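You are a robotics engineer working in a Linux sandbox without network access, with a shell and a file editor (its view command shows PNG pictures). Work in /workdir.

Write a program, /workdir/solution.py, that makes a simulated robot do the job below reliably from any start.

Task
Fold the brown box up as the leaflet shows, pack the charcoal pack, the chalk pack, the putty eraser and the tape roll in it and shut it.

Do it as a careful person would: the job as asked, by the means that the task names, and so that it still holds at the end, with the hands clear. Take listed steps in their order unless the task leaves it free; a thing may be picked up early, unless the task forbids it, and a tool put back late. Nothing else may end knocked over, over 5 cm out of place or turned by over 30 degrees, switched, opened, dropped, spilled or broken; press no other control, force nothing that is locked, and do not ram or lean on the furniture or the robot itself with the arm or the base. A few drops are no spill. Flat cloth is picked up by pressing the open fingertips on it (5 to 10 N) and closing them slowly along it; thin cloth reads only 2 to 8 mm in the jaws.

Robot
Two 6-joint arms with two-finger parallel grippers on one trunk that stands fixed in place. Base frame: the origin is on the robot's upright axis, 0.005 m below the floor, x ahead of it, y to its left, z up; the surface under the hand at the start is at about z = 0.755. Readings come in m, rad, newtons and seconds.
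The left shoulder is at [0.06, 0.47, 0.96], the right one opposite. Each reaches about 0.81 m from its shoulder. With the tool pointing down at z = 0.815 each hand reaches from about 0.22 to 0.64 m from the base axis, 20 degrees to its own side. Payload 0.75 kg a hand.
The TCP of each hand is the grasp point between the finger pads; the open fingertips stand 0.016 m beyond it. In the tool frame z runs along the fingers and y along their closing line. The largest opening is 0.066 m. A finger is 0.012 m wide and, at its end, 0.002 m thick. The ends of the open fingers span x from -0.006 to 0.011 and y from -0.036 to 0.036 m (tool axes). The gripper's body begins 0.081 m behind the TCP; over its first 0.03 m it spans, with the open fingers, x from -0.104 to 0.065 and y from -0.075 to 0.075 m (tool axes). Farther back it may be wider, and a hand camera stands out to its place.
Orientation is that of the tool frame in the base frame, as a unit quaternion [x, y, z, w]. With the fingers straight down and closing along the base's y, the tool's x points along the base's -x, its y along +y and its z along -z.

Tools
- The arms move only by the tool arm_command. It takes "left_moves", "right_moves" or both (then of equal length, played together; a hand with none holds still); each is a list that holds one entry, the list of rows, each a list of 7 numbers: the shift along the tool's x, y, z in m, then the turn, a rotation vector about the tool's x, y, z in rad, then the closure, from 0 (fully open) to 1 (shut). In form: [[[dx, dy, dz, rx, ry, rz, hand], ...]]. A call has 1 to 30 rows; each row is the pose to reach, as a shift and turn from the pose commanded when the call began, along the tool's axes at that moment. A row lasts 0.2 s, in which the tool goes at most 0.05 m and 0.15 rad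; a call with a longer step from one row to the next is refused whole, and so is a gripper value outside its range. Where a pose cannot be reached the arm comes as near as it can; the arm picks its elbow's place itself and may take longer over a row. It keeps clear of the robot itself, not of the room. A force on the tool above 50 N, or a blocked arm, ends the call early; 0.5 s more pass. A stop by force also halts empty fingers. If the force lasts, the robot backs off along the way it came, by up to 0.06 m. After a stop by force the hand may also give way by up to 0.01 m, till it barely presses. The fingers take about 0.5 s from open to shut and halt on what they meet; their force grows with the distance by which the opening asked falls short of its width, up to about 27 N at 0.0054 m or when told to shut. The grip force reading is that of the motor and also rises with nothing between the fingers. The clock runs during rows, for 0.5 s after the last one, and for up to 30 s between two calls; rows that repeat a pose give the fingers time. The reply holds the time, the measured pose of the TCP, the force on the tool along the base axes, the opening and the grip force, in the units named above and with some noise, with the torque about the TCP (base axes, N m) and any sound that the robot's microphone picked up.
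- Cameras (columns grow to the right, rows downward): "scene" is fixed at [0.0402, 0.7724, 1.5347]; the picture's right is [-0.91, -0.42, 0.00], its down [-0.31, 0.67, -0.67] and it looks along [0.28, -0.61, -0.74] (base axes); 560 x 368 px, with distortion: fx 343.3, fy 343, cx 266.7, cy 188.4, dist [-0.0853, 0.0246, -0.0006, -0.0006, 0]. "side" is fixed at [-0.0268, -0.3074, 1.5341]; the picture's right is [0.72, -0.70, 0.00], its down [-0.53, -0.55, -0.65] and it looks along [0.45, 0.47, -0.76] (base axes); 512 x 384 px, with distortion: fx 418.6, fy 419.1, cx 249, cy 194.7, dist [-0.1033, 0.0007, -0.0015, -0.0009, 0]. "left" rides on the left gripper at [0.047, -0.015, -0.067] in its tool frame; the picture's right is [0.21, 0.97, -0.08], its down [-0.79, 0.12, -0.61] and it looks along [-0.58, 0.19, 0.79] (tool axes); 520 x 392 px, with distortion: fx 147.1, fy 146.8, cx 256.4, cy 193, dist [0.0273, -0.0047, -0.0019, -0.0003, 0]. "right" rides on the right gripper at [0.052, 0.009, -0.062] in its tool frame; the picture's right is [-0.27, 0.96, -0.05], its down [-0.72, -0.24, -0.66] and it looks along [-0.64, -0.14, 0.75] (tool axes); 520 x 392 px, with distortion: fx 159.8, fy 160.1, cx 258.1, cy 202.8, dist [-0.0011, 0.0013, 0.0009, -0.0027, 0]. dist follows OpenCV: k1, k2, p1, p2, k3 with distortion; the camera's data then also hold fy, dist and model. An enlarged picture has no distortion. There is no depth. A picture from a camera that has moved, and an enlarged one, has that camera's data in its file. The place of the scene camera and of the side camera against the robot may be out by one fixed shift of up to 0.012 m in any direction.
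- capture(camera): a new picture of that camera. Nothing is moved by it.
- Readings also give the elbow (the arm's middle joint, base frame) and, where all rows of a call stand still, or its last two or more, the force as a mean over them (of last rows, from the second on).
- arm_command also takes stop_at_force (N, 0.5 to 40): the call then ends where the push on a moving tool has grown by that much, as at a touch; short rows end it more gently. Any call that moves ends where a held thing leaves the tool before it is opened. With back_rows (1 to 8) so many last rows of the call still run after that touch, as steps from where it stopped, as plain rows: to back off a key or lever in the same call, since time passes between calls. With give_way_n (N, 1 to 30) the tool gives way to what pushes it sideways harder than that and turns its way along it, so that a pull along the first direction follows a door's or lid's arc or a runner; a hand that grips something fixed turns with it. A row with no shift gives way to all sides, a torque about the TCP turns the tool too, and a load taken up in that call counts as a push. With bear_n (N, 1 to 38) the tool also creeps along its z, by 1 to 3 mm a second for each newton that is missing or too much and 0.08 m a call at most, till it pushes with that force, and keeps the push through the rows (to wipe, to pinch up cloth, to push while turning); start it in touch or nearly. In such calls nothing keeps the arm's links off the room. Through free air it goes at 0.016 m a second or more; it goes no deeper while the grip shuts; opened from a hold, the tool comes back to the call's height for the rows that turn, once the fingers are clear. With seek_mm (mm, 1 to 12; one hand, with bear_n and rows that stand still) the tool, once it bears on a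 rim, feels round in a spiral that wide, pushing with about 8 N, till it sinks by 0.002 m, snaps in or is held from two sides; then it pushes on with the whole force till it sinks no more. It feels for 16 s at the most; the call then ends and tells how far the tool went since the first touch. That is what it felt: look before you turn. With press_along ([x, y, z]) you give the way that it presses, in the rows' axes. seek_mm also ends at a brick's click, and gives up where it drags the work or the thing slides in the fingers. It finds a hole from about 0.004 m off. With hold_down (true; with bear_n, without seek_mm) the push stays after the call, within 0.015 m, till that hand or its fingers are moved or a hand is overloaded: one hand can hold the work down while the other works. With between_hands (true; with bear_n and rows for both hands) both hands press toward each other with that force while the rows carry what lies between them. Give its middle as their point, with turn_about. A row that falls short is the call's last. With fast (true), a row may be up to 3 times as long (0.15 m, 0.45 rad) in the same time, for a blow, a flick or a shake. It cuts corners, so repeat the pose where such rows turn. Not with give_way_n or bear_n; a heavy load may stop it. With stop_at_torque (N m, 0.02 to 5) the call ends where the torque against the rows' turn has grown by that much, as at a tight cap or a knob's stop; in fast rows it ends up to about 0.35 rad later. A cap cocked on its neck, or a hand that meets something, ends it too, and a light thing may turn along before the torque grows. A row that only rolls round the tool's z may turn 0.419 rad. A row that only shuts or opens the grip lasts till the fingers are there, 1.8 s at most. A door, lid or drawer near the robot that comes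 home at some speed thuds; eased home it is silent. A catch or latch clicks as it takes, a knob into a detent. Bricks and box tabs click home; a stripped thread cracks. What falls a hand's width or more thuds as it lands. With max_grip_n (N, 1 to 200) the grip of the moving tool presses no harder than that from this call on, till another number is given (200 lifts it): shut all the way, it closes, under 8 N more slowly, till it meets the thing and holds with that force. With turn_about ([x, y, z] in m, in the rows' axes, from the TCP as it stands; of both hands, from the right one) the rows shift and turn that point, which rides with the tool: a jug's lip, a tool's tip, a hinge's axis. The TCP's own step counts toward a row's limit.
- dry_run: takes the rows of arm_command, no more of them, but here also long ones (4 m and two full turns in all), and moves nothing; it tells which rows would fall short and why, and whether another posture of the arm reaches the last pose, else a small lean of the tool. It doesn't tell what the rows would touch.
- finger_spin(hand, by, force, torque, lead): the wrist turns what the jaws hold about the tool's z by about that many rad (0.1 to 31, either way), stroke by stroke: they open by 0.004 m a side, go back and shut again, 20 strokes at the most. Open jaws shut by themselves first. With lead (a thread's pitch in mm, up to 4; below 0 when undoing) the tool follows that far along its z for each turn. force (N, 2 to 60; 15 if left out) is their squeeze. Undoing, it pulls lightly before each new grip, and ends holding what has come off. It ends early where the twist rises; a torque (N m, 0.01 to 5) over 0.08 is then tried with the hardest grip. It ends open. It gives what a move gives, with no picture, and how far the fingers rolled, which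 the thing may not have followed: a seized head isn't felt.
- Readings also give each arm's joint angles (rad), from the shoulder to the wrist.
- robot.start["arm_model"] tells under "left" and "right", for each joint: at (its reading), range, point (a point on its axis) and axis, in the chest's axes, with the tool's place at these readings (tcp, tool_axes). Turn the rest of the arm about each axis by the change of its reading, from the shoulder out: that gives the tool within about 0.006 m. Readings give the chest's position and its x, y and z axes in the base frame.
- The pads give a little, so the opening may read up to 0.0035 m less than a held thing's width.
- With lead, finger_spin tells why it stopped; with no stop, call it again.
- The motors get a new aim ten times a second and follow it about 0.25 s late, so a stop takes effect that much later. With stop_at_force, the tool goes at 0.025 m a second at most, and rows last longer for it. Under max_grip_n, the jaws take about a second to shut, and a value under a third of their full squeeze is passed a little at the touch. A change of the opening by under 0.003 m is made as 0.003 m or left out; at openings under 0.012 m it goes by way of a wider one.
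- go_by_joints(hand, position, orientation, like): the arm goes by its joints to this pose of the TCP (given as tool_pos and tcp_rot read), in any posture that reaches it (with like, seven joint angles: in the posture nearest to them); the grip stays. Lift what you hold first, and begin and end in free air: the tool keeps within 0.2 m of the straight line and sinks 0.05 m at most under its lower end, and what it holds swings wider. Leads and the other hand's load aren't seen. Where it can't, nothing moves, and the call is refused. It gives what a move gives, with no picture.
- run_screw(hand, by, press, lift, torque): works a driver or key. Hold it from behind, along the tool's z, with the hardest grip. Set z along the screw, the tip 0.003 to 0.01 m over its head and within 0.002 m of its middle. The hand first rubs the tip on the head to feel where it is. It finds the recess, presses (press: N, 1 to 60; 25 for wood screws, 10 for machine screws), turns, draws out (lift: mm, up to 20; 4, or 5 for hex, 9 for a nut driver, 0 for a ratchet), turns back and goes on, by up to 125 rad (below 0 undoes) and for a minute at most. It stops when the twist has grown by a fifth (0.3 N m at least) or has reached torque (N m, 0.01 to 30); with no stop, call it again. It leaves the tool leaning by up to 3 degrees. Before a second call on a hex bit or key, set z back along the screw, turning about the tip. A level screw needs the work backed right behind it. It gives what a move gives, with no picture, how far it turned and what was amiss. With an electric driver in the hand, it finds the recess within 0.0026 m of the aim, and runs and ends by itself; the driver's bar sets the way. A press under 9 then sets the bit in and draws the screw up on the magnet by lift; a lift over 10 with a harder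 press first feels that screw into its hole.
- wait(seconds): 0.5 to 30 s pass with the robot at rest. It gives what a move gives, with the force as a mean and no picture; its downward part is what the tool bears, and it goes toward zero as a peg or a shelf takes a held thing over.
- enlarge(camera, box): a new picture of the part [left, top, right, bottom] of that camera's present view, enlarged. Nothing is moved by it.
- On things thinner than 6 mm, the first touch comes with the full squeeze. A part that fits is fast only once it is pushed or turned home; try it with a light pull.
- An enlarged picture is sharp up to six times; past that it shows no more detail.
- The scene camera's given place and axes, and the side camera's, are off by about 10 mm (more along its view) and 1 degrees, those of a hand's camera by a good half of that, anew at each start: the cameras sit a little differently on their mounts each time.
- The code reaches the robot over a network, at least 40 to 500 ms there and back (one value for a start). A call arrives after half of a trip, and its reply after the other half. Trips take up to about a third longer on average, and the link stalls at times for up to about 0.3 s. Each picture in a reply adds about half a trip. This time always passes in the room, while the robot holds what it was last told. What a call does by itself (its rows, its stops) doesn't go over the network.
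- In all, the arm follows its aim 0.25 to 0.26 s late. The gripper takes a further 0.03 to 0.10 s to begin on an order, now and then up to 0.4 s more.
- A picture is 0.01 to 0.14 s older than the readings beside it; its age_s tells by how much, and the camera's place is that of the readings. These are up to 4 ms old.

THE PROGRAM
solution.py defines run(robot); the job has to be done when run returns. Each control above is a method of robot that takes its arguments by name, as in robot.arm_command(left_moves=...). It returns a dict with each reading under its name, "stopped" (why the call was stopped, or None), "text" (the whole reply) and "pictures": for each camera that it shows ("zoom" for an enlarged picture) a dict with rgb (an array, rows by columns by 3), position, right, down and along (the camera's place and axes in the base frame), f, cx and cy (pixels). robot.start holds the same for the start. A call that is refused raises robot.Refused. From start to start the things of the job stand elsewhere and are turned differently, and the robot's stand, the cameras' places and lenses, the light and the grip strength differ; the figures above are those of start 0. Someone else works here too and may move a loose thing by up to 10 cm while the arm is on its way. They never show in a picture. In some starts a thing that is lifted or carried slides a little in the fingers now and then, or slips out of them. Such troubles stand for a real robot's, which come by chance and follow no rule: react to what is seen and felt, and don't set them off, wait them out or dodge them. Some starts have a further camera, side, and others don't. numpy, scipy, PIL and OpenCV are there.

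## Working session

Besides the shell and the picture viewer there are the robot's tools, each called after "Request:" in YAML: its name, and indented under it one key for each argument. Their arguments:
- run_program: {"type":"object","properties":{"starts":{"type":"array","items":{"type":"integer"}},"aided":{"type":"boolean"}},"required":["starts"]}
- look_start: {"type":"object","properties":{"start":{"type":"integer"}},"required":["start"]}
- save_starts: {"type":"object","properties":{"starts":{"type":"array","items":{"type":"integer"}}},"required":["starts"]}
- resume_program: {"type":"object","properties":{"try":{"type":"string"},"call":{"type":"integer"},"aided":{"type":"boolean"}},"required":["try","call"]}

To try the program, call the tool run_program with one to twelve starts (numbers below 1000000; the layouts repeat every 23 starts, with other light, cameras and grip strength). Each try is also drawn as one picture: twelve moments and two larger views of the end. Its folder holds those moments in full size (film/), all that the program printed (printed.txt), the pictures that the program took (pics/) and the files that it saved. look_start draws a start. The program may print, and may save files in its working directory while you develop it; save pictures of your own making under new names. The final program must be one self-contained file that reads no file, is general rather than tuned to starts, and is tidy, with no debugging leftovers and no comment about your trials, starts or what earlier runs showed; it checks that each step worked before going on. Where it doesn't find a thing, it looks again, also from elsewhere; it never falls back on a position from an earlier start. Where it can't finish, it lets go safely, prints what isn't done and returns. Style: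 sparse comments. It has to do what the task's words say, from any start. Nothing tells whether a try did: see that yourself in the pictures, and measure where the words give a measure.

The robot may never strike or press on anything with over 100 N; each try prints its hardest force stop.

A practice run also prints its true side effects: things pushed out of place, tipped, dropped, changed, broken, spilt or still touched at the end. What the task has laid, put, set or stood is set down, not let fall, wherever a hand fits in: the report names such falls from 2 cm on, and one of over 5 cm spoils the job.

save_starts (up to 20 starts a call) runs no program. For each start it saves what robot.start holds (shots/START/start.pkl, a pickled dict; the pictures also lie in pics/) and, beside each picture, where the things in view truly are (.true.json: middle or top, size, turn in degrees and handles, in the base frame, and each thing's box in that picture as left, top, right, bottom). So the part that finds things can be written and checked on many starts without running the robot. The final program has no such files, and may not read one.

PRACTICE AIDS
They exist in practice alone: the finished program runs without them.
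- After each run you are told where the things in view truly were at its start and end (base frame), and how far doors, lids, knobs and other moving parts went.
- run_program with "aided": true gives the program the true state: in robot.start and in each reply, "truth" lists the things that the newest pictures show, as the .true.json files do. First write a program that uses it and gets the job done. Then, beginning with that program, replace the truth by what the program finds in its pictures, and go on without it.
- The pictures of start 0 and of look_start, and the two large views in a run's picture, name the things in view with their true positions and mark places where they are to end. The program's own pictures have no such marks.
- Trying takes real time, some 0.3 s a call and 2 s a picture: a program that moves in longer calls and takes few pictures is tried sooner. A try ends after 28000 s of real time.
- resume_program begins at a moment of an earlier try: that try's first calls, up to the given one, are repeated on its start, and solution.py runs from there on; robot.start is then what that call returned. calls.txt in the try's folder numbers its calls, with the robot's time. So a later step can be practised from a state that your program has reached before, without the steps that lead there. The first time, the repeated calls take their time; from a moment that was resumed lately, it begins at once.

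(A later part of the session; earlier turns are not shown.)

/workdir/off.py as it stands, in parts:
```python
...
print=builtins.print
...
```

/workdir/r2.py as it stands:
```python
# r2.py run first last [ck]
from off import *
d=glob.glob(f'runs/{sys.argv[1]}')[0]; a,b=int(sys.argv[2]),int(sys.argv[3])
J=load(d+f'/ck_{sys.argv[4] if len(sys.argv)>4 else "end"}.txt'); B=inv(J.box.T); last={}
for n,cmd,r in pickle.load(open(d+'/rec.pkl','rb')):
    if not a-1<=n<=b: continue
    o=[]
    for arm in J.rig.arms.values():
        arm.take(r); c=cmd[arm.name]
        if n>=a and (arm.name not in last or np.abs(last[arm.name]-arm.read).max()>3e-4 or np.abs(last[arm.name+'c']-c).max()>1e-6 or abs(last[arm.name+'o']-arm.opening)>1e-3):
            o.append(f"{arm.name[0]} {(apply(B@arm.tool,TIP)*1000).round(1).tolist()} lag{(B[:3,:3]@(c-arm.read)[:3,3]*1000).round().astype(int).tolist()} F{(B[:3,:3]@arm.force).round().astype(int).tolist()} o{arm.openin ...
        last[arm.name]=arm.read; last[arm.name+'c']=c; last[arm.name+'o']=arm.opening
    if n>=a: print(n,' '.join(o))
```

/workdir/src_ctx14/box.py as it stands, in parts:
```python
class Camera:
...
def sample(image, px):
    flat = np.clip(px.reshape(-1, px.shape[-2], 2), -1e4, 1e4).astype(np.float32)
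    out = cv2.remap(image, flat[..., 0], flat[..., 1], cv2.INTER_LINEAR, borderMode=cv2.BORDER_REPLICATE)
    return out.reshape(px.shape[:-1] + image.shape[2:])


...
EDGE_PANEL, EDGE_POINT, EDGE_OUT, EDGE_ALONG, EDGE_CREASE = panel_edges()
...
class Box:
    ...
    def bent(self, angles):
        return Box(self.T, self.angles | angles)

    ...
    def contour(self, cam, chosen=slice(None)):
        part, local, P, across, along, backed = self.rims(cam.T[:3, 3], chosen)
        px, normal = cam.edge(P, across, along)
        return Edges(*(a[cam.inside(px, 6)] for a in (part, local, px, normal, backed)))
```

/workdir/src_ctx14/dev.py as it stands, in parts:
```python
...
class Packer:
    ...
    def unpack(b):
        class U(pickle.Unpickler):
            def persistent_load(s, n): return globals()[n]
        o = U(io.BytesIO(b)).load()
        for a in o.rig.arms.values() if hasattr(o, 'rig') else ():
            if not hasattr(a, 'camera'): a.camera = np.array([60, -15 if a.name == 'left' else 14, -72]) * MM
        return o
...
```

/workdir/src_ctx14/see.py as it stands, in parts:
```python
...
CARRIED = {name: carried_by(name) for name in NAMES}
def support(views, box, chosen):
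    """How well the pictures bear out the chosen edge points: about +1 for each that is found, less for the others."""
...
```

```bash
cd /workdir; grep -vE 'CHECKPOINT' runs/101_start201/log.txt | cut -c1-170 | head -40; echo; grep -vE 'CHECKPOINT' runs/101_start208/log.txt | cut -c1-170 | head -50
```

```text
#44 THINGS char [620,35] d2 z-2 0° | chal [549,0] d1 z-1 0° | putt [477,-33] d1 z0 0° | tape [412,-42] d1 z-2 0°
#105 LOOK [444,306] 4 d[0,0] a0.99 
#105 SURVEY [444. 306. 755.] off [-0. -1.  1.] agree 0.64 edge [0.33, -0.18] board [511.  -6.] [326. 120.   8.]
#126 LOOK [423,264] 0 d[-1,0] a0.97 s-=26(-1) be-=-0(+1)
  #137 ! stopped in row 3 (left hand): the held thing left the tool; the commanded pose is now the measured one
#147 LOOK [429,264] 0 d[-1,0] a0.95 s-=52(-0) be-=-0(+1)
#167 LOOK [407,263] 0 d[0,0] a0.92 s-=81(-4) be-=-1(+1)
  #178 ! stopped in row 10 (left hand): the held thing left the tool; the commanded pose is now the measured one
#189 LOOK [390,264] 0 d[0,1] a0.94 s-=81(-4) s+=0(-1) be+=0(+0)
#209 LOOK [396,263] 0 d[1,0] a0.95 s+=-1(-1) be+=11(+1)
#229 LOOK [394,265] 0 d[0,1] a0.93 s+=6(-1) be+=13(-0)
#264 TROUBLE 2 the box is not to be seen @ raise_side:1397 dev_look:2277 look:1231
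#END GAVE UP the box is not to be seen

#43 THINGS char [595,-41] d1 z0 -1° | chal [523,-59] d1 z0 -1° | putt [447,-47] d1 z-1 0° | tape [366,-46] d0 z-1 0°
#111 LOOK [394,206] -23 d[0,0] a0.97 
#111 SURVEY [394. 206. 743.] off [ 1. -2. -0.] agree 0.69 edge [0.24, -0.12] board [459. -57.] [257. 115.   8.]
#131 LOOK [414,233] 0 d[0,0] a0.91 s-=28(-1) be-=1(+1)
#147 LOOK [420,233] 0 d[-1,0] a0.90 s-=42(-1) be-=1(+1)
#166 LOOK [404,233] 0 d[0,0] a0.88 s-=81(-12) be-=-1(+2)
#186 LOOK [385,233] 0 d[1,0] a0.88 s-=81(-12) s+=28(-0) be+=1(+0)
#205 LOOK [381,234] 0 d[0,0] a0.89 s-=81(-12) s+=43(-0) be+=1(+1)
#225 LOOK [407,235] 1 d[0,0] a0.92 s-=81(-12) s+=82(-0) be+=-1(-0)
#251 LOOK [407,232] 0 d[0,0] a0.83 fe-=87(-0)
#277 LOOK [405,232] 0 d[0,0] a0.91 fe+=87(-0)
#289 TROUBLE 5 the left hand cannot reach [0.3 0.3 0.8] @ raise_front:1503 grasp:1457 approach:1053
#303 LOOK [405,232] 0 d[0,0] a0.92 front=-0(-0) top=0(+1) s-=72(+0) s+=82(+0)
#317 LOOK [406,233] 0 d[0,0] a0.91 
#324 TROUBLE 5 the left hand cannot reach [0.3 0.3 0.8] @ raise_front:1503 grasp:1457 approach:1053
#338 LOOK [406,233] 0 d[0,0] a0.92 front=0(-0) top=0(+1) s-=71(+0) s+=82(+1)
#352 LOOK [403,282] 0 d[0,0] a0.91 
#361 TROUBLE 5 the left hand cannot reach [0.3 0.3 0.8] @ raise_front:1503 grasp:1457 approach:1053
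#376 LOOK [403,282] 0 d[0,0] a0.92 front=-0(-1) top=0(+1) s-=71(+0) s+=82(+0)
#391 LOOK [398,315] 1 d[0,0] a0.90 
#401 TROUBLE 5 the left hand cannot reach [0.3 0.3 0.8] @ raise_front:1503 grasp:1457 approach:1053
#416 LOOK [398,315] 1 d[0,0] a0.91 front=-0(-1) top=0(+1) s-=71(+0) s+=82(+1)
#430 LOOK [398,325] 1 d[0,0] a0.90 
#431 TROUBLE 5 no posture of the right arm suits this step @ raise_front:1499 choose:999
#439 LOOK [398,325] 1 d[0,0] a0.90 front=0(-1) top=0(+1) s-=71(+0) s+=82(+1)
#453 LOOK [406,336] 1 d[0,-1] a0.89 
#454 TROUBLE 5 no posture of the right arm suits this step @ raise_front:1499 choose:999
#END GAVE UP no posture of the right arm suits this step
```

```bash
cd /workdir; grep -vE 'CHECKPOINT' runs/101_start204/log.txt | cut -c1-150 | sed -n 14,75p; python3 r2.py 101_start201 168 246 01
```

```text
#293 LOOK [450,237] -5 d[0,-1] a0.73 s-=81(-18) be-=-1(+2)
#313 LOOK [449,237] -5 d[0,-1] a0.73 s-=81(-18) be-=-1(+2)
#331 LOOK [452,236] -4 d[0,-1] a0.77 s-=81(-21) be-=-1(+0)
#331 TROUBLE 1 a side does not stay up @ raise_side:1400
#343 LOOK [452,236] -4 d[0,-1] a0.74 s-=81(-36)
#363 LOOK [450,237] -5 d[0,0] a0.75 s-=81(-19) be-=-1(-0)
#381 LOOK [450,238] -5 d[0,-1] a0.73 s-=81(-19) be-=-1(+1)
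#401 LOOK [450,238] -4 d[0,-1] a0.74 s-=81(-19) be-=-1(-0)
#421 LOOK [448,236] -5 d[0,-1] a0.73 s-=81(-16) be-=-1(-0)
#441 LOOK [452,237] -4 d[0,-1] a0.75 s-=81(-20) be-=-1(-0)
#459 LOOK [453,238] -4 d[0,-1] a0.76 s-=81(+1) be-=-1(+0)
#474 LOOK [447,236] -5 d[0,0] a0.69 s+=0(-1) be+=0(+1)
#496 LOOK [439,236] -4 d[0,-1] a0.67 s+=6(-1) be+=-0(+2)
#517 LOOK [441,235] -4 d[0,-1] a0.67 s+=13(-2) be+=-0(+3)
#546 LOOK [440,235] -4 d[0,0] a0.72 s+=17(-1) be+=0(+3)
#565 LOOK [436,237] -5 d[0,-1] a0.66 s+=36(-4) be+=0(+4)
#592 LOOK [432,235] -4 d[0,0] a0.72 s+=56(-1) be+=0(+2)
#609 LOOK [453,236] -5 d[0,0] a0.67 s+=81(+0) be+=-1(-0)
#636 LOOK [454,236] -6 d[0,-1] a0.75 fe-=88(-0)
#637 TROUBLE 4 the hands are in each other's way @ turn_ear:1442 steady:1418 choose_both:1007
#645 LOOK [454,236] -6 d[0,-1] a0.75 s-=81(+0) s+=81(+0) fe+=-1(+0)
#658 LOOK [451,236] -5 d[0,-1] a0.76 
#659 TROUBLE 4 the hands are in each other's way @ turn_ear:1442 steady:1418 choose_both:1007
#667 LOOK [451,236] -5 d[0,-1] a0.75 s-=81(+0) s+=81(+1) fe+=-1(+0)
#680 LOOK [451,229] -4 d[0,-1] a0.76 
#681 TROUBLE 4 the hands are in each other's way @ turn_ear:1442 steady:1418 choose_both:1007
#689 LOOK [451,229] -4 d[0,-1] a0.76 s-=80(+0) s+=81(+0) fe+=-1(-0)
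#704 LOOK [451,269] -5 d[1,0] a0.74 
#705 TROUBLE 4 the hands are in each other's way @ turn_ear:1442 steady:1418 choose_both:1007
#713 LOOK [451,269] -5 d[1,0] a0.74 s-=80(+0) s+=81(+1) fe+=-1(+0)
#729 LOOK [455,284] -5 d[0,0] a0.76 
#758 LOOK [456,283] -5 d[0,-1] a0.73 fe+=86(-2)
#788 LOOK [455,287] -4 d[0,0] a0.67 front=52(-1) top=1(+3) inner=1(-2)
#811 LOOK [456,289] -4 d[0,-1] a0.64 front=52(-1) top=1(+4) inner=60(-3)
#835 LOOK [450,238] -4 d[1,-1] a0.65 top=1(+4)
  #850 ! stopped in row 4 (right hand): the held thing left the tool; the commanded pose is now the measured one
  #882 ! stopped in row 3 (right hand): the arm was blocked; the commanded pose is now the measured one
#882 TROUBLE 7 stopped in row 3 (right hand): the arm was blocked; the commanded pose is now the measured one @ lock_front:1657 double_front:1647 pres
#907 LOOK [448,244] -4 d[0,-1] a0.64 front=53(-0) top=39(-8) inner=74(+7) s-=84(+0) s+=84(+0)
  #921 ! stopped in row 1 (right hand): the held thing left the tool; the commanded pose is now the measured one
  #949 ! heard: click, click
#972 LOOK [439,244] -1 d[0,0] a0.72 front=89(-0) top=90(-8) inner=89(+8)
#1000 LOOK [435,242] -1 d[0,-2] a0.66 top=90(-8) inner=89(+8) be-=86(+1)
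#1024 LOOK [434,240] -1 d[0,-1] a0.68 top=90(-8) inner=89(+8) be+=87(+1)
#1043 LOOK [439,112] -5 d[1,0] a0.68 back=32(+1) lid=-1(-1)
  #1068 ! stopped in row 16 (left hand): the held thing left the tool; the commanded pose is now the measured one
#1097 LOOK [446,101] -7 d[1,-1] a0.66 top=92(-11) back=32(-1) w-=0(+63)
#1128 LOOK [446,100] -7 d[0,-1] a0.61 top=92(-11) back=31(-1) w-=0(+63) w+=62(-1)
#1133 TROUBLE 14 a panel of the box is not in the fingers @ fold_wing:1736 pinch:1698
#1144 LOOK [446,100] -7 d[0,-1] a0.73 top=92(-11) back=31(-1) w-=0(+3)
  #1150 ! stopped in row 14 (left hand): the held thing left the tool; the commanded pose is now the measured one
#1171 LOOK [469,89] -15 d[1,0] a0.63 top=92(-10) back=27(-0) w-=4(+92)
#1171 TROUBLE 15 no posture of the left arm suits this step @ fold_wing:1734 choose:999
#1183 LOOK [469,89] -15 d[1,1] a0.67 top=92(-10) back=27(-0) w-=4(+92) w+=61(-1)
#1211 LOOK [451,240] -5 d[0,-1] a0.62 top=92(-10) inner=87(+10)
#1240 LOOK [453,237] -5 d[0,0] a0.56 top=92(-10) back=27(-1) w-=4(+92) w+=90(+0)
#1254 LOOK [454,238] -4 d[0,0] a0.70 top=92(-10) back=31(+0) lid=-1(+0) flap=65(-1) w-=4(+92)
#1278 LOOK [440,71] -5 d[2,0] a0.61 top=92(-10) inner=87(+10)
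#1292 LOOK [440,71] -5 d[2,0] a0.61 top=92(-10) inner=87(+10)
#1298 THINGS char [655,-157] d5 z-0 0° | chal [594,-154] d5 z1 0° | putt [506,-142] d5 z-0 0° | tape [427,-96] d4 z-0 0°
#1337 LOOK [441,71] -5 d[1,0] a0.54 top=92(-10) inner=87(+10)
#1343 THINGS char [496,95] d4 z1 0° | chal [593,-154] d4 z1 0° | putt [506,-142] d5 z-0 0° | tape [428,-96] d5 z-0 0°
168 l [111.5,121.4,55.7] lag[4,0,8] F[-19,4,1] o56.0 g0 r [-145.3,-565.8,334.6] lag[-3,-3,7] F[10,8,6] o65.9 g0
169 l [112.8,122.2,10.9] lag[0,0,2] F[6,-1,5] o56.0 g0
170 l [111.4,120.4,9.1] lag[5,-4,20] F[17,-4,-7] o56.0 g0
171 l [108.8,119.7,0.8] lag[1,-2,3] F[-4,1,6] o56.2 g0
172 l [109.4,119.6,0.6] lag[-1,-2,0] F[-5,2,8] o55.8 g0
173 l [110.5,118.9,1.5] lag[8,-3,19] F[10,-2,-7] o39.8 g0
174 l [107.5,119.2,-0.8] lag[3,-2,13] F[19,-3,-2] o39.7 g0
175 l [107.5,119.2,-0.8] lag[-6,-1,-6] F[19,-3,13] o39.5 g0
176 l [106.9,119.2,-0.6] lag[-5,-1,-6] F[11,0,11] o38.6 g21
177 l [104.3,121.5,-0.8] lag[7,-1,20] F[20,-5,-7] o38.6 g20
178 l [102.0,121.3,6.2] lag[5,-2,10] F[-3,0,1] o29.0 g0 r [-145.4,-565.8,334.6] lag[0,0,4] F[1,2,2] o65.9 g0
179 l [100.7,121.8,7.0] lag[5,-4,15] F[15,-5,-6] o31.7 g0 r [-145.9,-566.6,334.4] lag[-2,-2,7] F[9,9,8] o65.9 g0
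180 l [101.9,122.6,1.3] lag[6,-2,6] F[-17,3,3] o31.8 g0
181 l [103.2,120.9,5.1] lag[6,-1,6] F[-17,4,4] o51.8 g0
182 l [103.4,122.0,73.2] lag[8,-2,24] F[-4,0,-10] o51.8 g0
183 l [92.0,47.1,137.5] lag[0,-2,20] F[18,-8,-1] o65.9 g0
186 l [97.7,81.7,140.4] lag[2,2,17] F[19,-3,-1] o65.9 g0
190 l [93.9,123.6,55.0] lag[5,-3,8] F[-18,5,1] o55.8 g0
191 l [95.4,121.7,11.0] lag[0,-1,2] F[6,0,4] o55.8 g0
192 l [94.9,122.6,8.4] lag[5,-1,19] F[18,-4,-6] o55.8 g0
193 l [92.9,123.1,1.0] lag[2,0,3] F[-5,2,4] o55.8 g0
194 l [93.3,123.1,0.7] lag[-1,0,0] F[9,-2,8] o56.2 g0
195 l [94.3,123.3,1.3] lag[8,-2,18] F[4,-1,-6] o40.2 g0
196 l [92.4,123.0,-0.7] lag[3,-2,13] F[18,-3,-3] o40.3 g1
197 l [92.1,123.2,-0.8] lag[-6,-1,-5] F[15,-2,11] o39.7 g0
198 l [91.7,123.3,-0.7] lag[-6,-1,-5] F[16,-2,13] o38.6 g20
199 l [103.9,122.9,1.3] lag[6,-1,5] F[-18,4,4] o38.6 g20
200 l [104.4,116.8,16.5] lag[5,-2,7] F[-17,10,4] o38.6 g21
201 l [104.6,121.3,6.9] lag[6,-1,19] F[19,-7,-7] o38.6 g20
202 l [105.8,121.3,10.4] lag[6,-1,20] F[20,-7,-7] o52.5 g0
203 l [103.8,123.4,75.3] lag[9,-1,23] F[-4,0,-8] o52.5 g0
204 l [91.6,47.1,137.8] lag[2,-2,18] F[17,-8,-1] o65.4 g0
206 l [98.5,82.8,136.2] lag[2,0,18] F[20,-4,-1] o65.4 g0
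210 l [99.1,121.8,57.3] lag[6,-3,7] F[-18,5,0] o55.5 g0
211 l [98.6,120.7,10.4] lag[3,-1,2] F[2,0,5] o55.5 g0
212 l [101.2,120.1,10.9] lag[7,0,5] F[-19,3,2] o55.5 g0
213 l [102.1,120.5,1.8] lag[2,1,2] F[1,0,5] o55.5 g0
214 l [102.6,120.4,1.1] lag[0,1,0] F[5,-2,5] o55.4 g0
215 l [103.0,120.6,1.3] lag[9,-1,19] F[4,-1,-7] o39.7 g0
216 l [101.1,121.1,-0.8] lag[4,-3,14] F[19,-4,-3] o39.5 g0
217 l [101.1,121.1,-0.9] lag[-6,-1,-5] F[17,-3,11] o39.4 g0
218 l [100.7,121.2,-0.9] lag[-5,-1,-5] F[18,-3,12] o38.6 g21
219 l [108.5,121.8,1.7] lag[5,0,5] F[-18,4,2] o38.6 g21
220 l [105.8,122.4,8.2] lag[4,-3,14] F[14,-3,-4] o38.4 g20
221 l [106.2,123.2,2.7] lag[6,-1,5] F[-17,3,2] o38.6 g21
222 l [107.6,122.8,6.6] lag[6,-1,5] F[-18,4,3] o52.5 g0
223 l [106.8,124.3,74.8] lag[9,-3,23] F[-4,0,-8] o52.5 g0
224 l [89.8,44.8,142.4] lag[2,0,18] F[17,-8,-1] o65.9 g0
226 l [97.3,82.5,142.4] lag[1,1,17] F[17,-3,-1] o65.9 g0
230 l [97.9,121.9,57.7] lag[5,-1,6] F[-18,5,0] o56.0 g0
231 l [97.2,121.8,9.2] lag[2,0,3] F[-1,1,5] o56.0 g0
232 l [99.5,124.1,8.6] lag[6,1,7] F[-17,3,3] o56.0 g0
233 l [97.8,121.8,9.0] lag[7,-2,20] F[19,-4,-7] o56.0 g0
234 l [98.2,122.8,9.2] lag[9,1,13] F[-13,2,-2] o56.0 g0
235 l [100.9,124.3,3.0] lag[0,1,2] F[6,-2,4] o56.0 g0
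236 l [99.6,124.6,0.9] lag[-1,1,1] F[7,-1,7] o56.0 g0
237 l [99.0,124.8,1.3] lag[10,-1,20] F[-1,-1,-5] o40.0 g0
238 l [99.5,124.8,2.1] lag[2,-3,12] F[17,-2,0] o40.2 g0
239 l [96.6,124.0,-0.6] lag[-5,-1,-5] F[17,-3,12] o39.7 g0
240 l [96.1,124.1,-0.8] lag[-4,-1,-4] F[14,-2,13] o37.8 g18
241 l [106.0,123.5,1.4] lag[6,-1,6] F[-18,5,3] o37.6 g23
242 l [103.8,123.3,8.0] lag[5,-3,16] F[14,-3,-6] o37.6 g23
243 l [103.3,124.0,1.8] lag[7,-1,7] F[-17,4,3] o37.4 g22
244 l [105.9,123.4,6.0] lag[6,-1,7] F[-15,3,2] o52.5 g0
245 l [106.2,124.2,75.4] lag[8,-2,24] F[-3,0,-10] o52.5 g0
246 l [89.3,46.9,141.1] lag[2,-2,19] F[18,-8,-1] o65.9 g0
```

```bash
cd /workdir && cat src/plan.py | sed -n 60,201p
```

```text
        return np.vstack([hand, apply(T, arm.camera), forearm, apply(T, arm.load)]), radii

    def clearance_test(self, arm, touching=False, box=None, beside=None):
        """Gives the least distance of a posture from all obstacles. When touching, the fingers may meet box and table."""
        other = self.other(arm)
        there, radii = map(np.concatenate, zip(*[self.shape(other, q, FULL_GAP) for q in beside or [other.aim]]))
        frames = (box or self.box).frames()
        solids = [*self.things.values(), self.board or Thing(pose(), np.zeros(3))]
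        things, sizes = np.array([t.T for t in solids]), np.array([t.size for t in solids]) / 2
        ends, fingers = (FINGER_ENDS, FINGERS) if touching else (0, 0)

        def clearance(q, gap):
            P, r = self.shape(arm, q, gap)
            height = P[:, 2] - self.table
            return min((height - r)[ends:].min() + 0.01 * touching,
                       (trunk_distance(P) - r).min(),
                       (self.far_limit + 0.25 * height - P[:, 0] - r).min(),
                       (np.linalg.norm(P[:, None] - there, axis=2) - r[:, None] - radii).min() - 0.012,
                       (solid_distance(frames, PANEL_LOW, PANEL_HIGH, P[fingers:]) - r[fingers:]).min(),
                       (solid_distance(things, -sizes, sizes, P[ends:]) - r[ends:] - 0.01 * (r[ends:] > 0.0155)).min())
        return clearance

    def can_push(self, arm, T, push):
        """A push takes a command well beyond the pose, and that too has to stay clear of the trunk."""
        if arm.kin.margin(T) <= 0:
            return False
        P, r = self.shape(arm, arm.solve(T) + arm.torque(arm.solve(T), push) / arm.STIFFNESS, 0)
        return (trunk_distance(P) - r).min() > -0.005

    def ease(self, arm, poses, gap, clearance):
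        """1 if the arm gets through these poses with room to spare, below 0 if it does not."""
        score, last = 1.0, None
        for T in poses:
            margin = arm.kin.margin(T)
            if margin < 0.08:
                return -1.0
            q = arm.kin.inverse(T)
            if last is not None and np.abs(q - last).max() > 1.6:
                return -1.0
            score, last = min(score, (margin - 0.08) / 0.25, clearance(q, gap) / 0.012), q
        return score

    def ranked(self, arm, options, poses_of, gap=FULL_GAP, box=None, beside=None, touching=True):
        """options: (cost, option). Yields those whose poses the arm gets through, cheap and easy ones first."""
        clearance = self.clearance_test(arm, touching, box, beside)
        found = []
        for cost, option in sorted(options, key=lambda o: o[0]):
            while found and found[-1][0] >= 1 - cost:
                yield found.pop()[1]
            score = self.ease(arm, poses_of(option), gap, clearance)
            if score > 0:
                found = sorted(found + [(score - cost, option)], key=lambda o: o[0])
        yield from (option for _, option in reversed(found))

    def choose(self, arm, *args, **keys):
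        for option in self.ranked(arm, *args, **keys):
            return option
        raise OutOfReach(f'no posture of the {arm.name} arm suits this step')

    def choose_both(self, arm, options, poses_of, other_options, other_poses_of, meanwhile=slice(None), box=None):
        """An option for each arm such that the other one keeps clear of this one's poses."""
        for option in self.ranked(arm, options, poses_of, 25 * MM, box):
            beside = [arm.solve(T) for T in poses_of(option)[meanwhile]]
            for second in self.ranked(self.other(arm), other_options, other_poses_of, 0, box, beside):
                return option, second
        raise OutOfReach('the hands are in each other\'s way')

    def home(self, arm):
        return hand_pose(arm.kin.shoulder + [0.2, 0.17 * arm.kin.sense, 0.13], EY)

    def travel(self, arm, T, gap=None):
        gap = arm.gap if gap is None else gap
        clearance, q0, q1 = self.clearance_test(arm), arm.aim, arm.solve(T)
        ends = [(q, clearance(q, gap) - 0.002) for q in (q0, q1)]

        def span(a, b):
            return np.linalg.norm((b - a) * [1, 1, 1, 0.5, 0.5, 0.3])

        def free(a, b):
            """The way may be narrow only near an end that is narrow itself."""
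            return all(clearance(q, gap) >= min(0.02, *(room + 0.03 * span(q, end) for end, room in ends))
                       for q in np.linspace(b, a, 2 + int(span(a, b) / 0.03), endpoint=False))

        def detours(X):
            poses = [raised(X, max(0, self.table + level - X[2, 3]) / MM) for level in (0.08, 0.13, 0.2, 0.3)] + [backed(X, 60), self.home(arm)]
            poses += [shifted(raised(X, 60), self.chance.normal(0, 1, 6) * np.repeat([0.05, 0.25], 3) * (1 + i / 60)) for i in range(90)]
            return (arm.kin.inverse(X) for X in poses if arm.kin.margin(X) > 0.03)

        if free(q0, q1):
            return self.rig.swing(arm, [q1], gap)
        outward, inward = [q0], [q1]
        for a, b in zip(detours(arm.goal), detours(T)):
            pairs = []
            if free(q0, a):
                pairs, outward = [(a, q) for q in inward[:12]], outward + [a]
            if free(q1, b):
                pairs, inward = pairs + [(q, b) for q in outward[:12]], inward + [b]
            for pair in pairs:
                if free(*pair):
                    return self.rig.swing(arm, [*pair, q1], gap)
        raise OutOfReach(f'the {arm.name} arm finds no free way')

    def park(self, arm):
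        if not np.allclose(arm.goal, self.home(arm), atol=1e-3):
            self.travel(arm, self.home(arm), FULL_GAP)
        self.rig.refresh(arm)

    def approach(self, arm, T, gap, distance=55, short=8):
        self.travel(arm, raised(T, distance), gap)
        self.rig.move(arm, [raised(T, short)])
        self.rig.settle(arm, axes=(1, 1, 0.5))
        self.rig.move(arm, [T], step=3 * MM)

    def touch(self, arm, T):
        """Feels down for the surface near this pose; gives the arm's readings for the lowest point of the fingertips."""
        self.approach(arm, raised(T, 8), 0, 45, 6)
        free = arm.error()[2]
        for height in np.arange(5.5, -15, -2.5):
            self.rig.move(arm, [raised(T, height)])
            if free - arm.error()[2] > 3.5 * MM:
                break
        corners = apply(arm.read, np.array([(x, y, 16) for x in (-6, 11) for y in (-2, 2)]) * MM)
        found = arm, arm.q, corners[apply(arm.correction(arm.q), corners)[:, 2].argmin()]
        self.rise(arm, 50)
        return found

    def rise(self, arm, height=60):
        self.rig.move(arm, [raised(arm.goal, height)])

    @staticmethod
    def toward_shoulder(arm, point):
        return unit((arm.kin.shoulder - point) * [1, 1, 0])

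    def leaning(self, arm, tip, turn=0.0, least=0.0, way=None):
        """Fingertips at tip, the wrist leaning toward the shoulder as little as the reach allows; turn rolls the hand."""
        way = self.toward_shoulder(arm, tip) if way is None else way
        for lean in np.arange(least, 76, 1.5):
            R = hand_pose(tip, np.cross(way, EZ), way * lean * DEG)[:3, :3] @ rot(EZ * turn * DEG)
            T = pose(R, tip - R @ TIP)
            if np.linalg.norm(T[:3, 3] - R[:, 2] * arm.kin.HAND - arm.kin.shoulder) < 0.586:
                break
        return T
```

```bash
cd /workdir; grep -vE 'CHECKPOINT' runs/101_start204/log.txt | cut -c1-130 | sed -n 1,9p; grep -E 'LOOK|SURVEY' runs/095_start204/log.txt | cut -c1-130 | sed -n 1,8p; cat ov.py; python3 ov.py 101_start204/look0293.pkl || python3 ov.py runs/101_start204/look0293.pkl
```

```text
#46 THINGS char [656,-157] d5 z0 0° | chal [594,-154] d4 z1 0° | putt [506,-142] d4 z0 2° | tape [428,-96] d4 z-0 0°
#106 LOOK [499,202] 20 d[0,0] a0.79 
#106 SURVEY [499. 202. 757.] off [-9.  0. -1.] agree 0.52 edge [0.33, 0.08] board [ 546. -135.] [116. 298.   8.]
#127 LOOK [463,234] -4 d[-1,0] a0.82 s-=22(-1) be-=-0(+1)
#143 LOOK [470,233] -5 d[0,0] a0.79 s-=38(-4) be-=-0(+3)
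  #152 ! stopped in row 10 (left hand): the held thing left the tool; the commanded pose is now the measured one
#163 LOOK [474,233] -5 d[0,0] a0.84 s-=56(-0) be-=-0(+1)
#180 LOOK [451,237] -4 d[0,-1] a0.76 s-=81(-20) be-=-1(-1)
#199 LOOK [451,236] -4 d[0,-1] a0.76 s-=81(-19) be-=-1(+0)
#107 LOOK [501,202] 20 d[0,0] a0.80 
#107 SURVEY [501. 202. 757.] off [-10.  -0.  -1.] agree 0.24 edge [0.33, 0.08] board [ 546. -136.] [116. 298.   8.]
#124 LOOK [504,204] 20 d[0,0] a0.82 s-=0(+1)
#146 LOOK [463,234] -5 d[0,0] a0.83 s-=22(-1)
#163 LOOK [470,233] -5 d[1,1] a0.77 s-=38(-3)
#182 LOOK [475,231] -4 d[1,0] a0.85 s-=57(+0)
#202 LOOK [452,235] -4 d[1,1] a0.75 s-=81(-22)
#222 LOOK [447,237] -5 d[0,0] a0.72 s-=81(-4)
# ov.py run/lookNNNN.pkl [t|e]  overlay of the true (t) or re-tracked (e) box
from off import *
d=Packer.unpack(open(glob.glob('runs/'+sys.argv[1])[0],'rb').read())
def revive(vs):
    for v in vs:
        c=Camera(dict(rgb=v.rgb,position=[0,0,0],right=[1,0,0],down=[0,1,0],along=[0,0,1],f=1,cx=0,cy=0)); v.log=c.log
revive(d['views']); d['guess'].angles={k:np.mean(x) for k,x in d['guess'].angles.items()}
box=d['true'] if sys.argv[2:]==['t'] else track(d['views'],d['guess'],d['creases']|({'back':(range(8,91,8),3)} if d['creases'].get('lid',(0,0))[1]>10 else {}))
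print(fmt(box.angles),[round(agreement([v],box),2) for v in d['views']])
ims=[]
for v in d['views']:
    im=v.rgb.copy(); e=box.contour(v); ok=set(map(tuple,v.match(e,2).local.round(5)))
    for p,b,l in zip(e.px,e.backed,e.local.round(5)): cv2.circle(im,tuple(int(round(x)) for x in p),1,(0,0,255) if b else (0,255,0) if tuple(l) in ok else (255,0,0),-1)
    ims.append(cv2.copyMakeBorder(im,0,400-im.shape[0],0,max(0,570-im.shape[1]),0)[:,:570] if im.shape[0]<=400 else cv2.resize(im,(570,400)))
while len(ims)%2: ims.append(ims[0]*0)
Image.fromarray(np.vstack([np.hstack(ims[i:i+2]) for i in range(0,len(ims),2)])).save('v/m.png')
s-=63 [0.8, 0.77, 0.66, 0.74]
```

View /workdir/v/m.png

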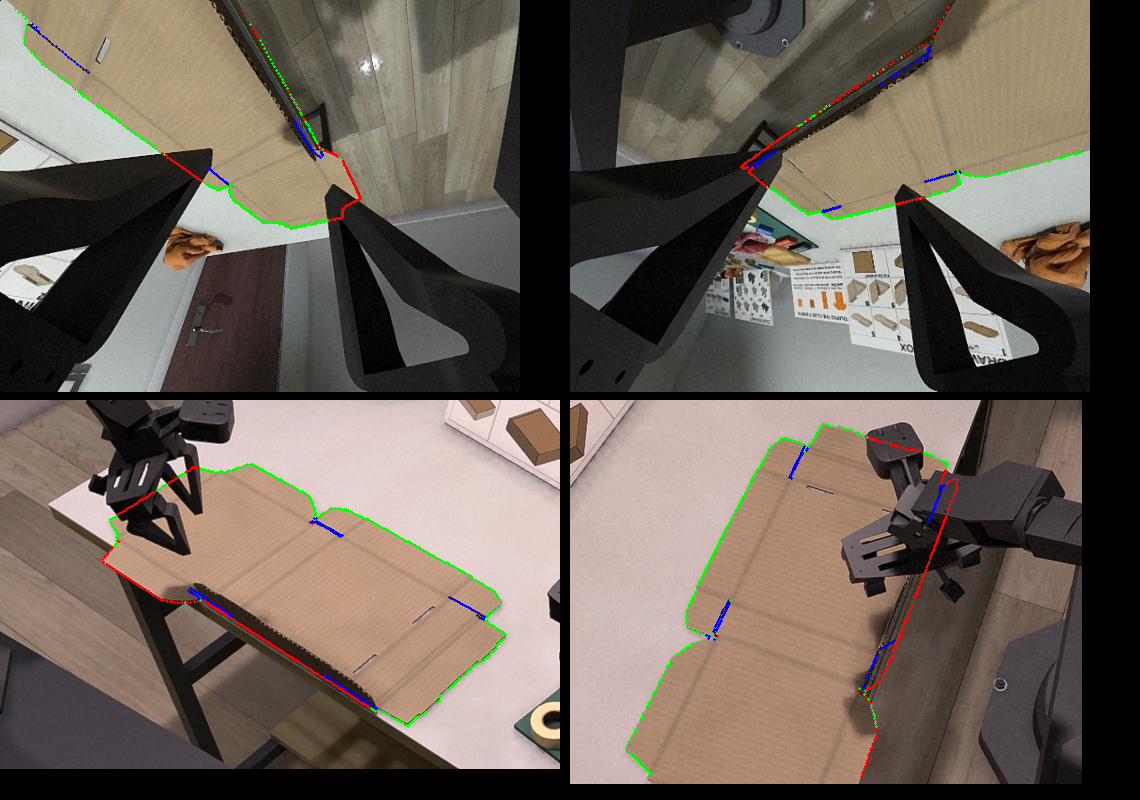

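```bash
cd /workdir && sed -n 1,175p src/box.py | sed -n 60,175p; cat > /tmp/t.py <<'EOF'
exec(open('off.py').read())
def revive(vs):
    for v in vs:
        c=Camera(dict(rgb=v.rgb,position=[0,0,0],right=[1,0,0],down=[0,1,0],along=[0,0,1],f=1,cx=0,cy=0)); v.log=c.log
for f in ('runs/101_start204/look0293.pkl','runs/101_start208/look0166.pkl'):
    d=Packer.unpack(open(f,'rb').read()); revive(d['views']); b=d['true']; name=('side',-1)
    chosen = np.flatnonzero(CARRIED[name][EDGE_PANEL]); chosen = chosen[::1 + len(chosen) // 120]
    for v in d['views']:
        print([round(support([v],b.bent({name:a}),chosen)) for a in range(57,94,3)])
        e=b.contour(v,chosen)
        for bk in (True,False):
            k=e.backed==bk
            if k.sum()>3: print('   ',bk,k.sum(),[np.median(np.exp(sample(v.log,e.px[k]+s*e.normal[k])),0).round().astype(int).tolist() for s in (-5,-2,0,2,5)])
EOF
python3 /tmp/t.py
```

```text
        for name, parent, point, axis, outline in (
                ('side', 'base', (91.5, 0), -s * EY, [(91.5, -93.3), (136.5, -93.3), (136.5, 93.3), (91.5, 93.3)]),
                ('front ear', ('side', s), (114, -93.3), -EX, [(95, -151.5), (125, -151.5), (134.5, -131), (134.5, -93.3), (95, -93.3)]),
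                ('back ear', ('side', s), (114, 93.3), EX, [(95, 93.3), (134.5, 93.3), (134.5, 125), (124.5, 145), (95, 145)]),
                ('wing', 'lid', (87.5, 230), -s * EY,
                 [(87.5, 147.5), (96.5, 150), (105.5, 157.5), (114.5, 170), (123.5, 187.5), (123.5, 303), (87.5, 317)])):
            panels[name, s] = (parent, (s * point[0], point[1]), axis, [(s * u, v) for u, v in outline][::s])
    return {k: (p, np.r_[c, 0] * MM, a, np.array(o) * MM) for k, (p, c, a, o) in panels.items()}


PANELS = die_cut()
NAMES = list(PANELS)
HALF_CARD = 1.5 * MM
PANEL_LOW = np.array([np.r_[PANELS[n][3].min(0), -HALF_CARD] for n in NAMES])
PANEL_HIGH = np.array([np.r_[PANELS[n][3].max(0), HALF_CARD] for n in NAMES])
CHART_ORIGIN, CHART_STEP = np.array([-0.16, -0.22]), 0.25 * MM


def panel_chart():
    chart = np.zeros((2400, 1280), np.uint8)
    for i, name in enumerate(NAMES):
        cv2.fillPoly(chart, [np.round((PANELS[name][3] - CHART_ORIGIN) / CHART_STEP).astype(np.int32)], i + 1)
    return chart


CHART = panel_chart()


def panel_at(uv):
    i = np.clip(np.round((uv - CHART_ORIGIN) / CHART_STEP), 0, [1279, 2399]).astype(int)
    return CHART[i[..., 1], i[..., 0]].astype(int) - 1


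def panel_edges(spacing=3 * MM):
    """Points on all edges: panel, place, outward and lengthwise direction, and if the edge is the panel's crease."""
    rows = []
    for i, (parent, _, _, outline) in enumerate(PANELS.values()):
        for a, b in zip(outline, np.roll(outline, -1, 0)):
            along = unit(b - a)
            out = np.array([along[1], -along[0]])
            n = int(np.linalg.norm(b - a) / spacing)
            for p in a + np.outer((np.arange(n) + 0.5) / max(n, 1), b - a):
                beyond = panel_at(p + 0.8 * MM * out)
                if beyond < 0 or NAMES[beyond] == parent:
                    rows.append([i, *p, 0, *out, 0, *along, 0, beyond >= 0])
    rows = np.array(rows)
    return rows[:, 0].astype(int), rows[:, 1:4], rows[:, 4:7], rows[:, 7:10], rows[:, 10] > 0


EDGE_PANEL, EDGE_POINT, EDGE_OUT, EDGE_ALONG, EDGE_CREASE = panel_edges()
Edges = namedtuple('Edges', 'part local px normal backed')


def placed(frames, points):
    return np.einsum('nij,nj->ni', frames[:, :3, :3], points) + frames[:, :3, 3]


def units(vectors):
    return vectors / (np.linalg.norm(vectors, axis=-1, keepdims=True) + 1e-12)


class Box:
    """Pose of the base panel and the angle of each crease in degrees."""

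    def __init__(self, T, angles=None):
        self.T = T
        self.angles = dict.fromkeys(NAMES, 0.0) | (angles or {})

    def bent(self, angles):
        return Box(self.T, self.angles | angles)

    def frames(self):
        out = {None: self.T}
        for name, (parent, point, axis, _) in PANELS.items():
            out[name] = out[parent] @ turn_about(point, axis * self.angles[name] * DEG)
        return np.array([out[n] for n in NAMES])

    def point(self, name, u, v, w=0):
        return apply(self.frames()[NAMES.index(name)], np.array([u, v, w]) * MM)

    def crease(self, name, along=0.0):
        """Frame on a crease: x into the parent panel, z out of its inner face; the panel folds about +y."""
        parent, point, axis, _ = PANELS[name]
        return self.frames()[NAMES.index(parent)] @ pose(np.c_[np.cross(axis, EZ), axis, EZ], point + np.abs(axis) * along * MM)

    def crossings(self, eye, points, frames, level=0.0):
        """Per panel, where the line from the eye through each point meets it: 1 at the point, inf for a miss."""
        R = frames[:, :3, :3]
        origin = np.einsum('pi,pij->pj', eye - frames[:, :3, 3], R)[:, None]
        way = (points - eye) @ R
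        t = (level - origin[..., 2]) / np.where(np.abs(way[..., 2]) < 1e-9, 1e-9, way[..., 2])
        hit = panel_at(origin[..., :2] + t[..., None] * way[..., :2]) == np.arange(len(R))[:, None]
        return np.where(hit & (t > 0), t, np.inf)

    def rims(self, eye, chosen=slice(None)):
        """Edge points that the eye sees: panel, place on it, place in the room, outward step, if card lies behind."""
        frames, part = self.frames(), EDGE_PANEL[chosen]
        F = frames[part]
        P = placed(F, EDGE_POINT[chosen])
        out, along = (np.einsum('nij,nj->ni', F[:, :3, :3], d[chosen]) for d in (EDGE_OUT, EDGE_ALONG))
        across = units(np.cross(P - eye, along))
        across *= np.where(np.sum(across * out, 1) < 0, -1, 1)[:, None]
        own = np.einsum('nji,nj->ni', F[:, :3, :3], across)
        local = EDGE_POINT[chosen] + HALF_CARD * np.where(EDGE_CREASE[chosen, None], own, np.sign(own) * EZ)
        P = placed(F, local)
        probe = P + 0.7 * MM * across
        t = np.minimum(self.crossings(eye, probe, frames, HALF_CARD), self.crossings(eye, probe, frames, -HALF_CARD))
        t[part, np.arange(len(part))] = np.inf
        seen = t.min(0) > 1
        backed = np.isfinite([self.crossings(eye, P[seen] + d * MM * across[seen], frames) for d in (2.5, 6)]).any((0, 1))
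        return part[seen], local[seen], P[seen], across[seen], along[seen], backed

    def contour(self, cam, chosen=slice(None)):
        part, local, P, across, along, backed = self.rims(cam.T[:3, 3], chosen)
        px, normal = cam.edge(P, across, along)
        return Edges(*(a[cam.inside(px, 6)] for a in (part, local, px, normal, backed)))
[1, 5, 10, 0, -2, 1, 8, 6, 8, 6, 7, 7, 6]
    True 22 [[69, 61, 49], [103, 93, 76], [159, 143, 118], [178, 161, 132], [181, 164, 134]]
    False 22 [[72, 62, 50], [65, 58, 47], [71, 67, 61], [86, 87, 85], [93, 92, 80]]
[-5, 9, 5, -6, -5, -1, -2, -3, -2, -1, -1, -1, -2]
    True 34 [[61, 56, 47], [80, 73, 63], [138, 125, 103], [158, 143, 117], [163, 148, 121]]
    False 39 [[64, 58, 47], [61, 55, 47], [65, 62, 58], [77, 77, 75], [77, 73, 57]]
[-6, -7, -6, -7, -7, -7, -6, -7, -7, -7, -7, -7, -7]
    True 43 [[70, 57, 49], [81, 68, 57], [155, 128, 110], [195, 162, 138], [200, 165, 142]]
    False 35 [[69, 57, 48], [67, 56, 50], [75, 68, 68], [91, 85, 83], [92, 82, 68]]
[-3, -3, -3, -3, -3, -2, 0, 7, 9, 3, 1, -1, -1]
    True 19 [[90, 82, 82], [93, 82, 84], [94, 84, 85], [93, 84, 86], [113, 93, 88]]
    False 40 [[91, 81, 71], [88, 74, 64], [81, 69, 62], [90, 82, 81], [83, 73, 63]]
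[-1, -3, -1, 0, -1, 1, 1, 4, 7, 3, 1, 0, 0]
    True 21 [[93, 76, 63], [90, 73, 61], [130, 108, 92], [175, 145, 123], [184, 150, 127]]
    False 20 [[82, 67, 55], [76, 65, 56], [77, 69, 64], [77, 72, 71], [81, 76, 75]]
[-6, -6, -6, -6, -2, -5, 2, 7, 10, 7, 3, 3, 3]
    True 33 [[90, 73, 66], [82, 69, 66], [97, 81, 68], [127, 104, 88], [168, 137, 116]]
    False 41 [[90, 73, 66], [82, 69, 65], [79, 70, 67], [78, 72, 70], [78, 74, 72]]
[-5, 2, 4, 9, 23, 20, 21, 27, 28, 27, 18, 18, 18]
    True 39 [[103, 85, 64], [87, 73, 56], [100, 85, 66], [105, 88, 67], [118, 97, 73]]
    False 38 [[101, 83, 62], [97, 82, 63], [89, 80, 67], [90, 86, 78], [100, 96, 86]]
[13, 32, 29, 25, 24, 24, 32, 40, 39, 38, 28, 28, 26]
    True 43 [[118, 96, 69], [107, 88, 66], [147, 126, 98], [180, 156, 120], [193, 166, 126]]
    False 35 [[105, 87, 65], [89, 77, 60], [81, 74, 62], [86, 83, 75], [94, 91, 82]]
```

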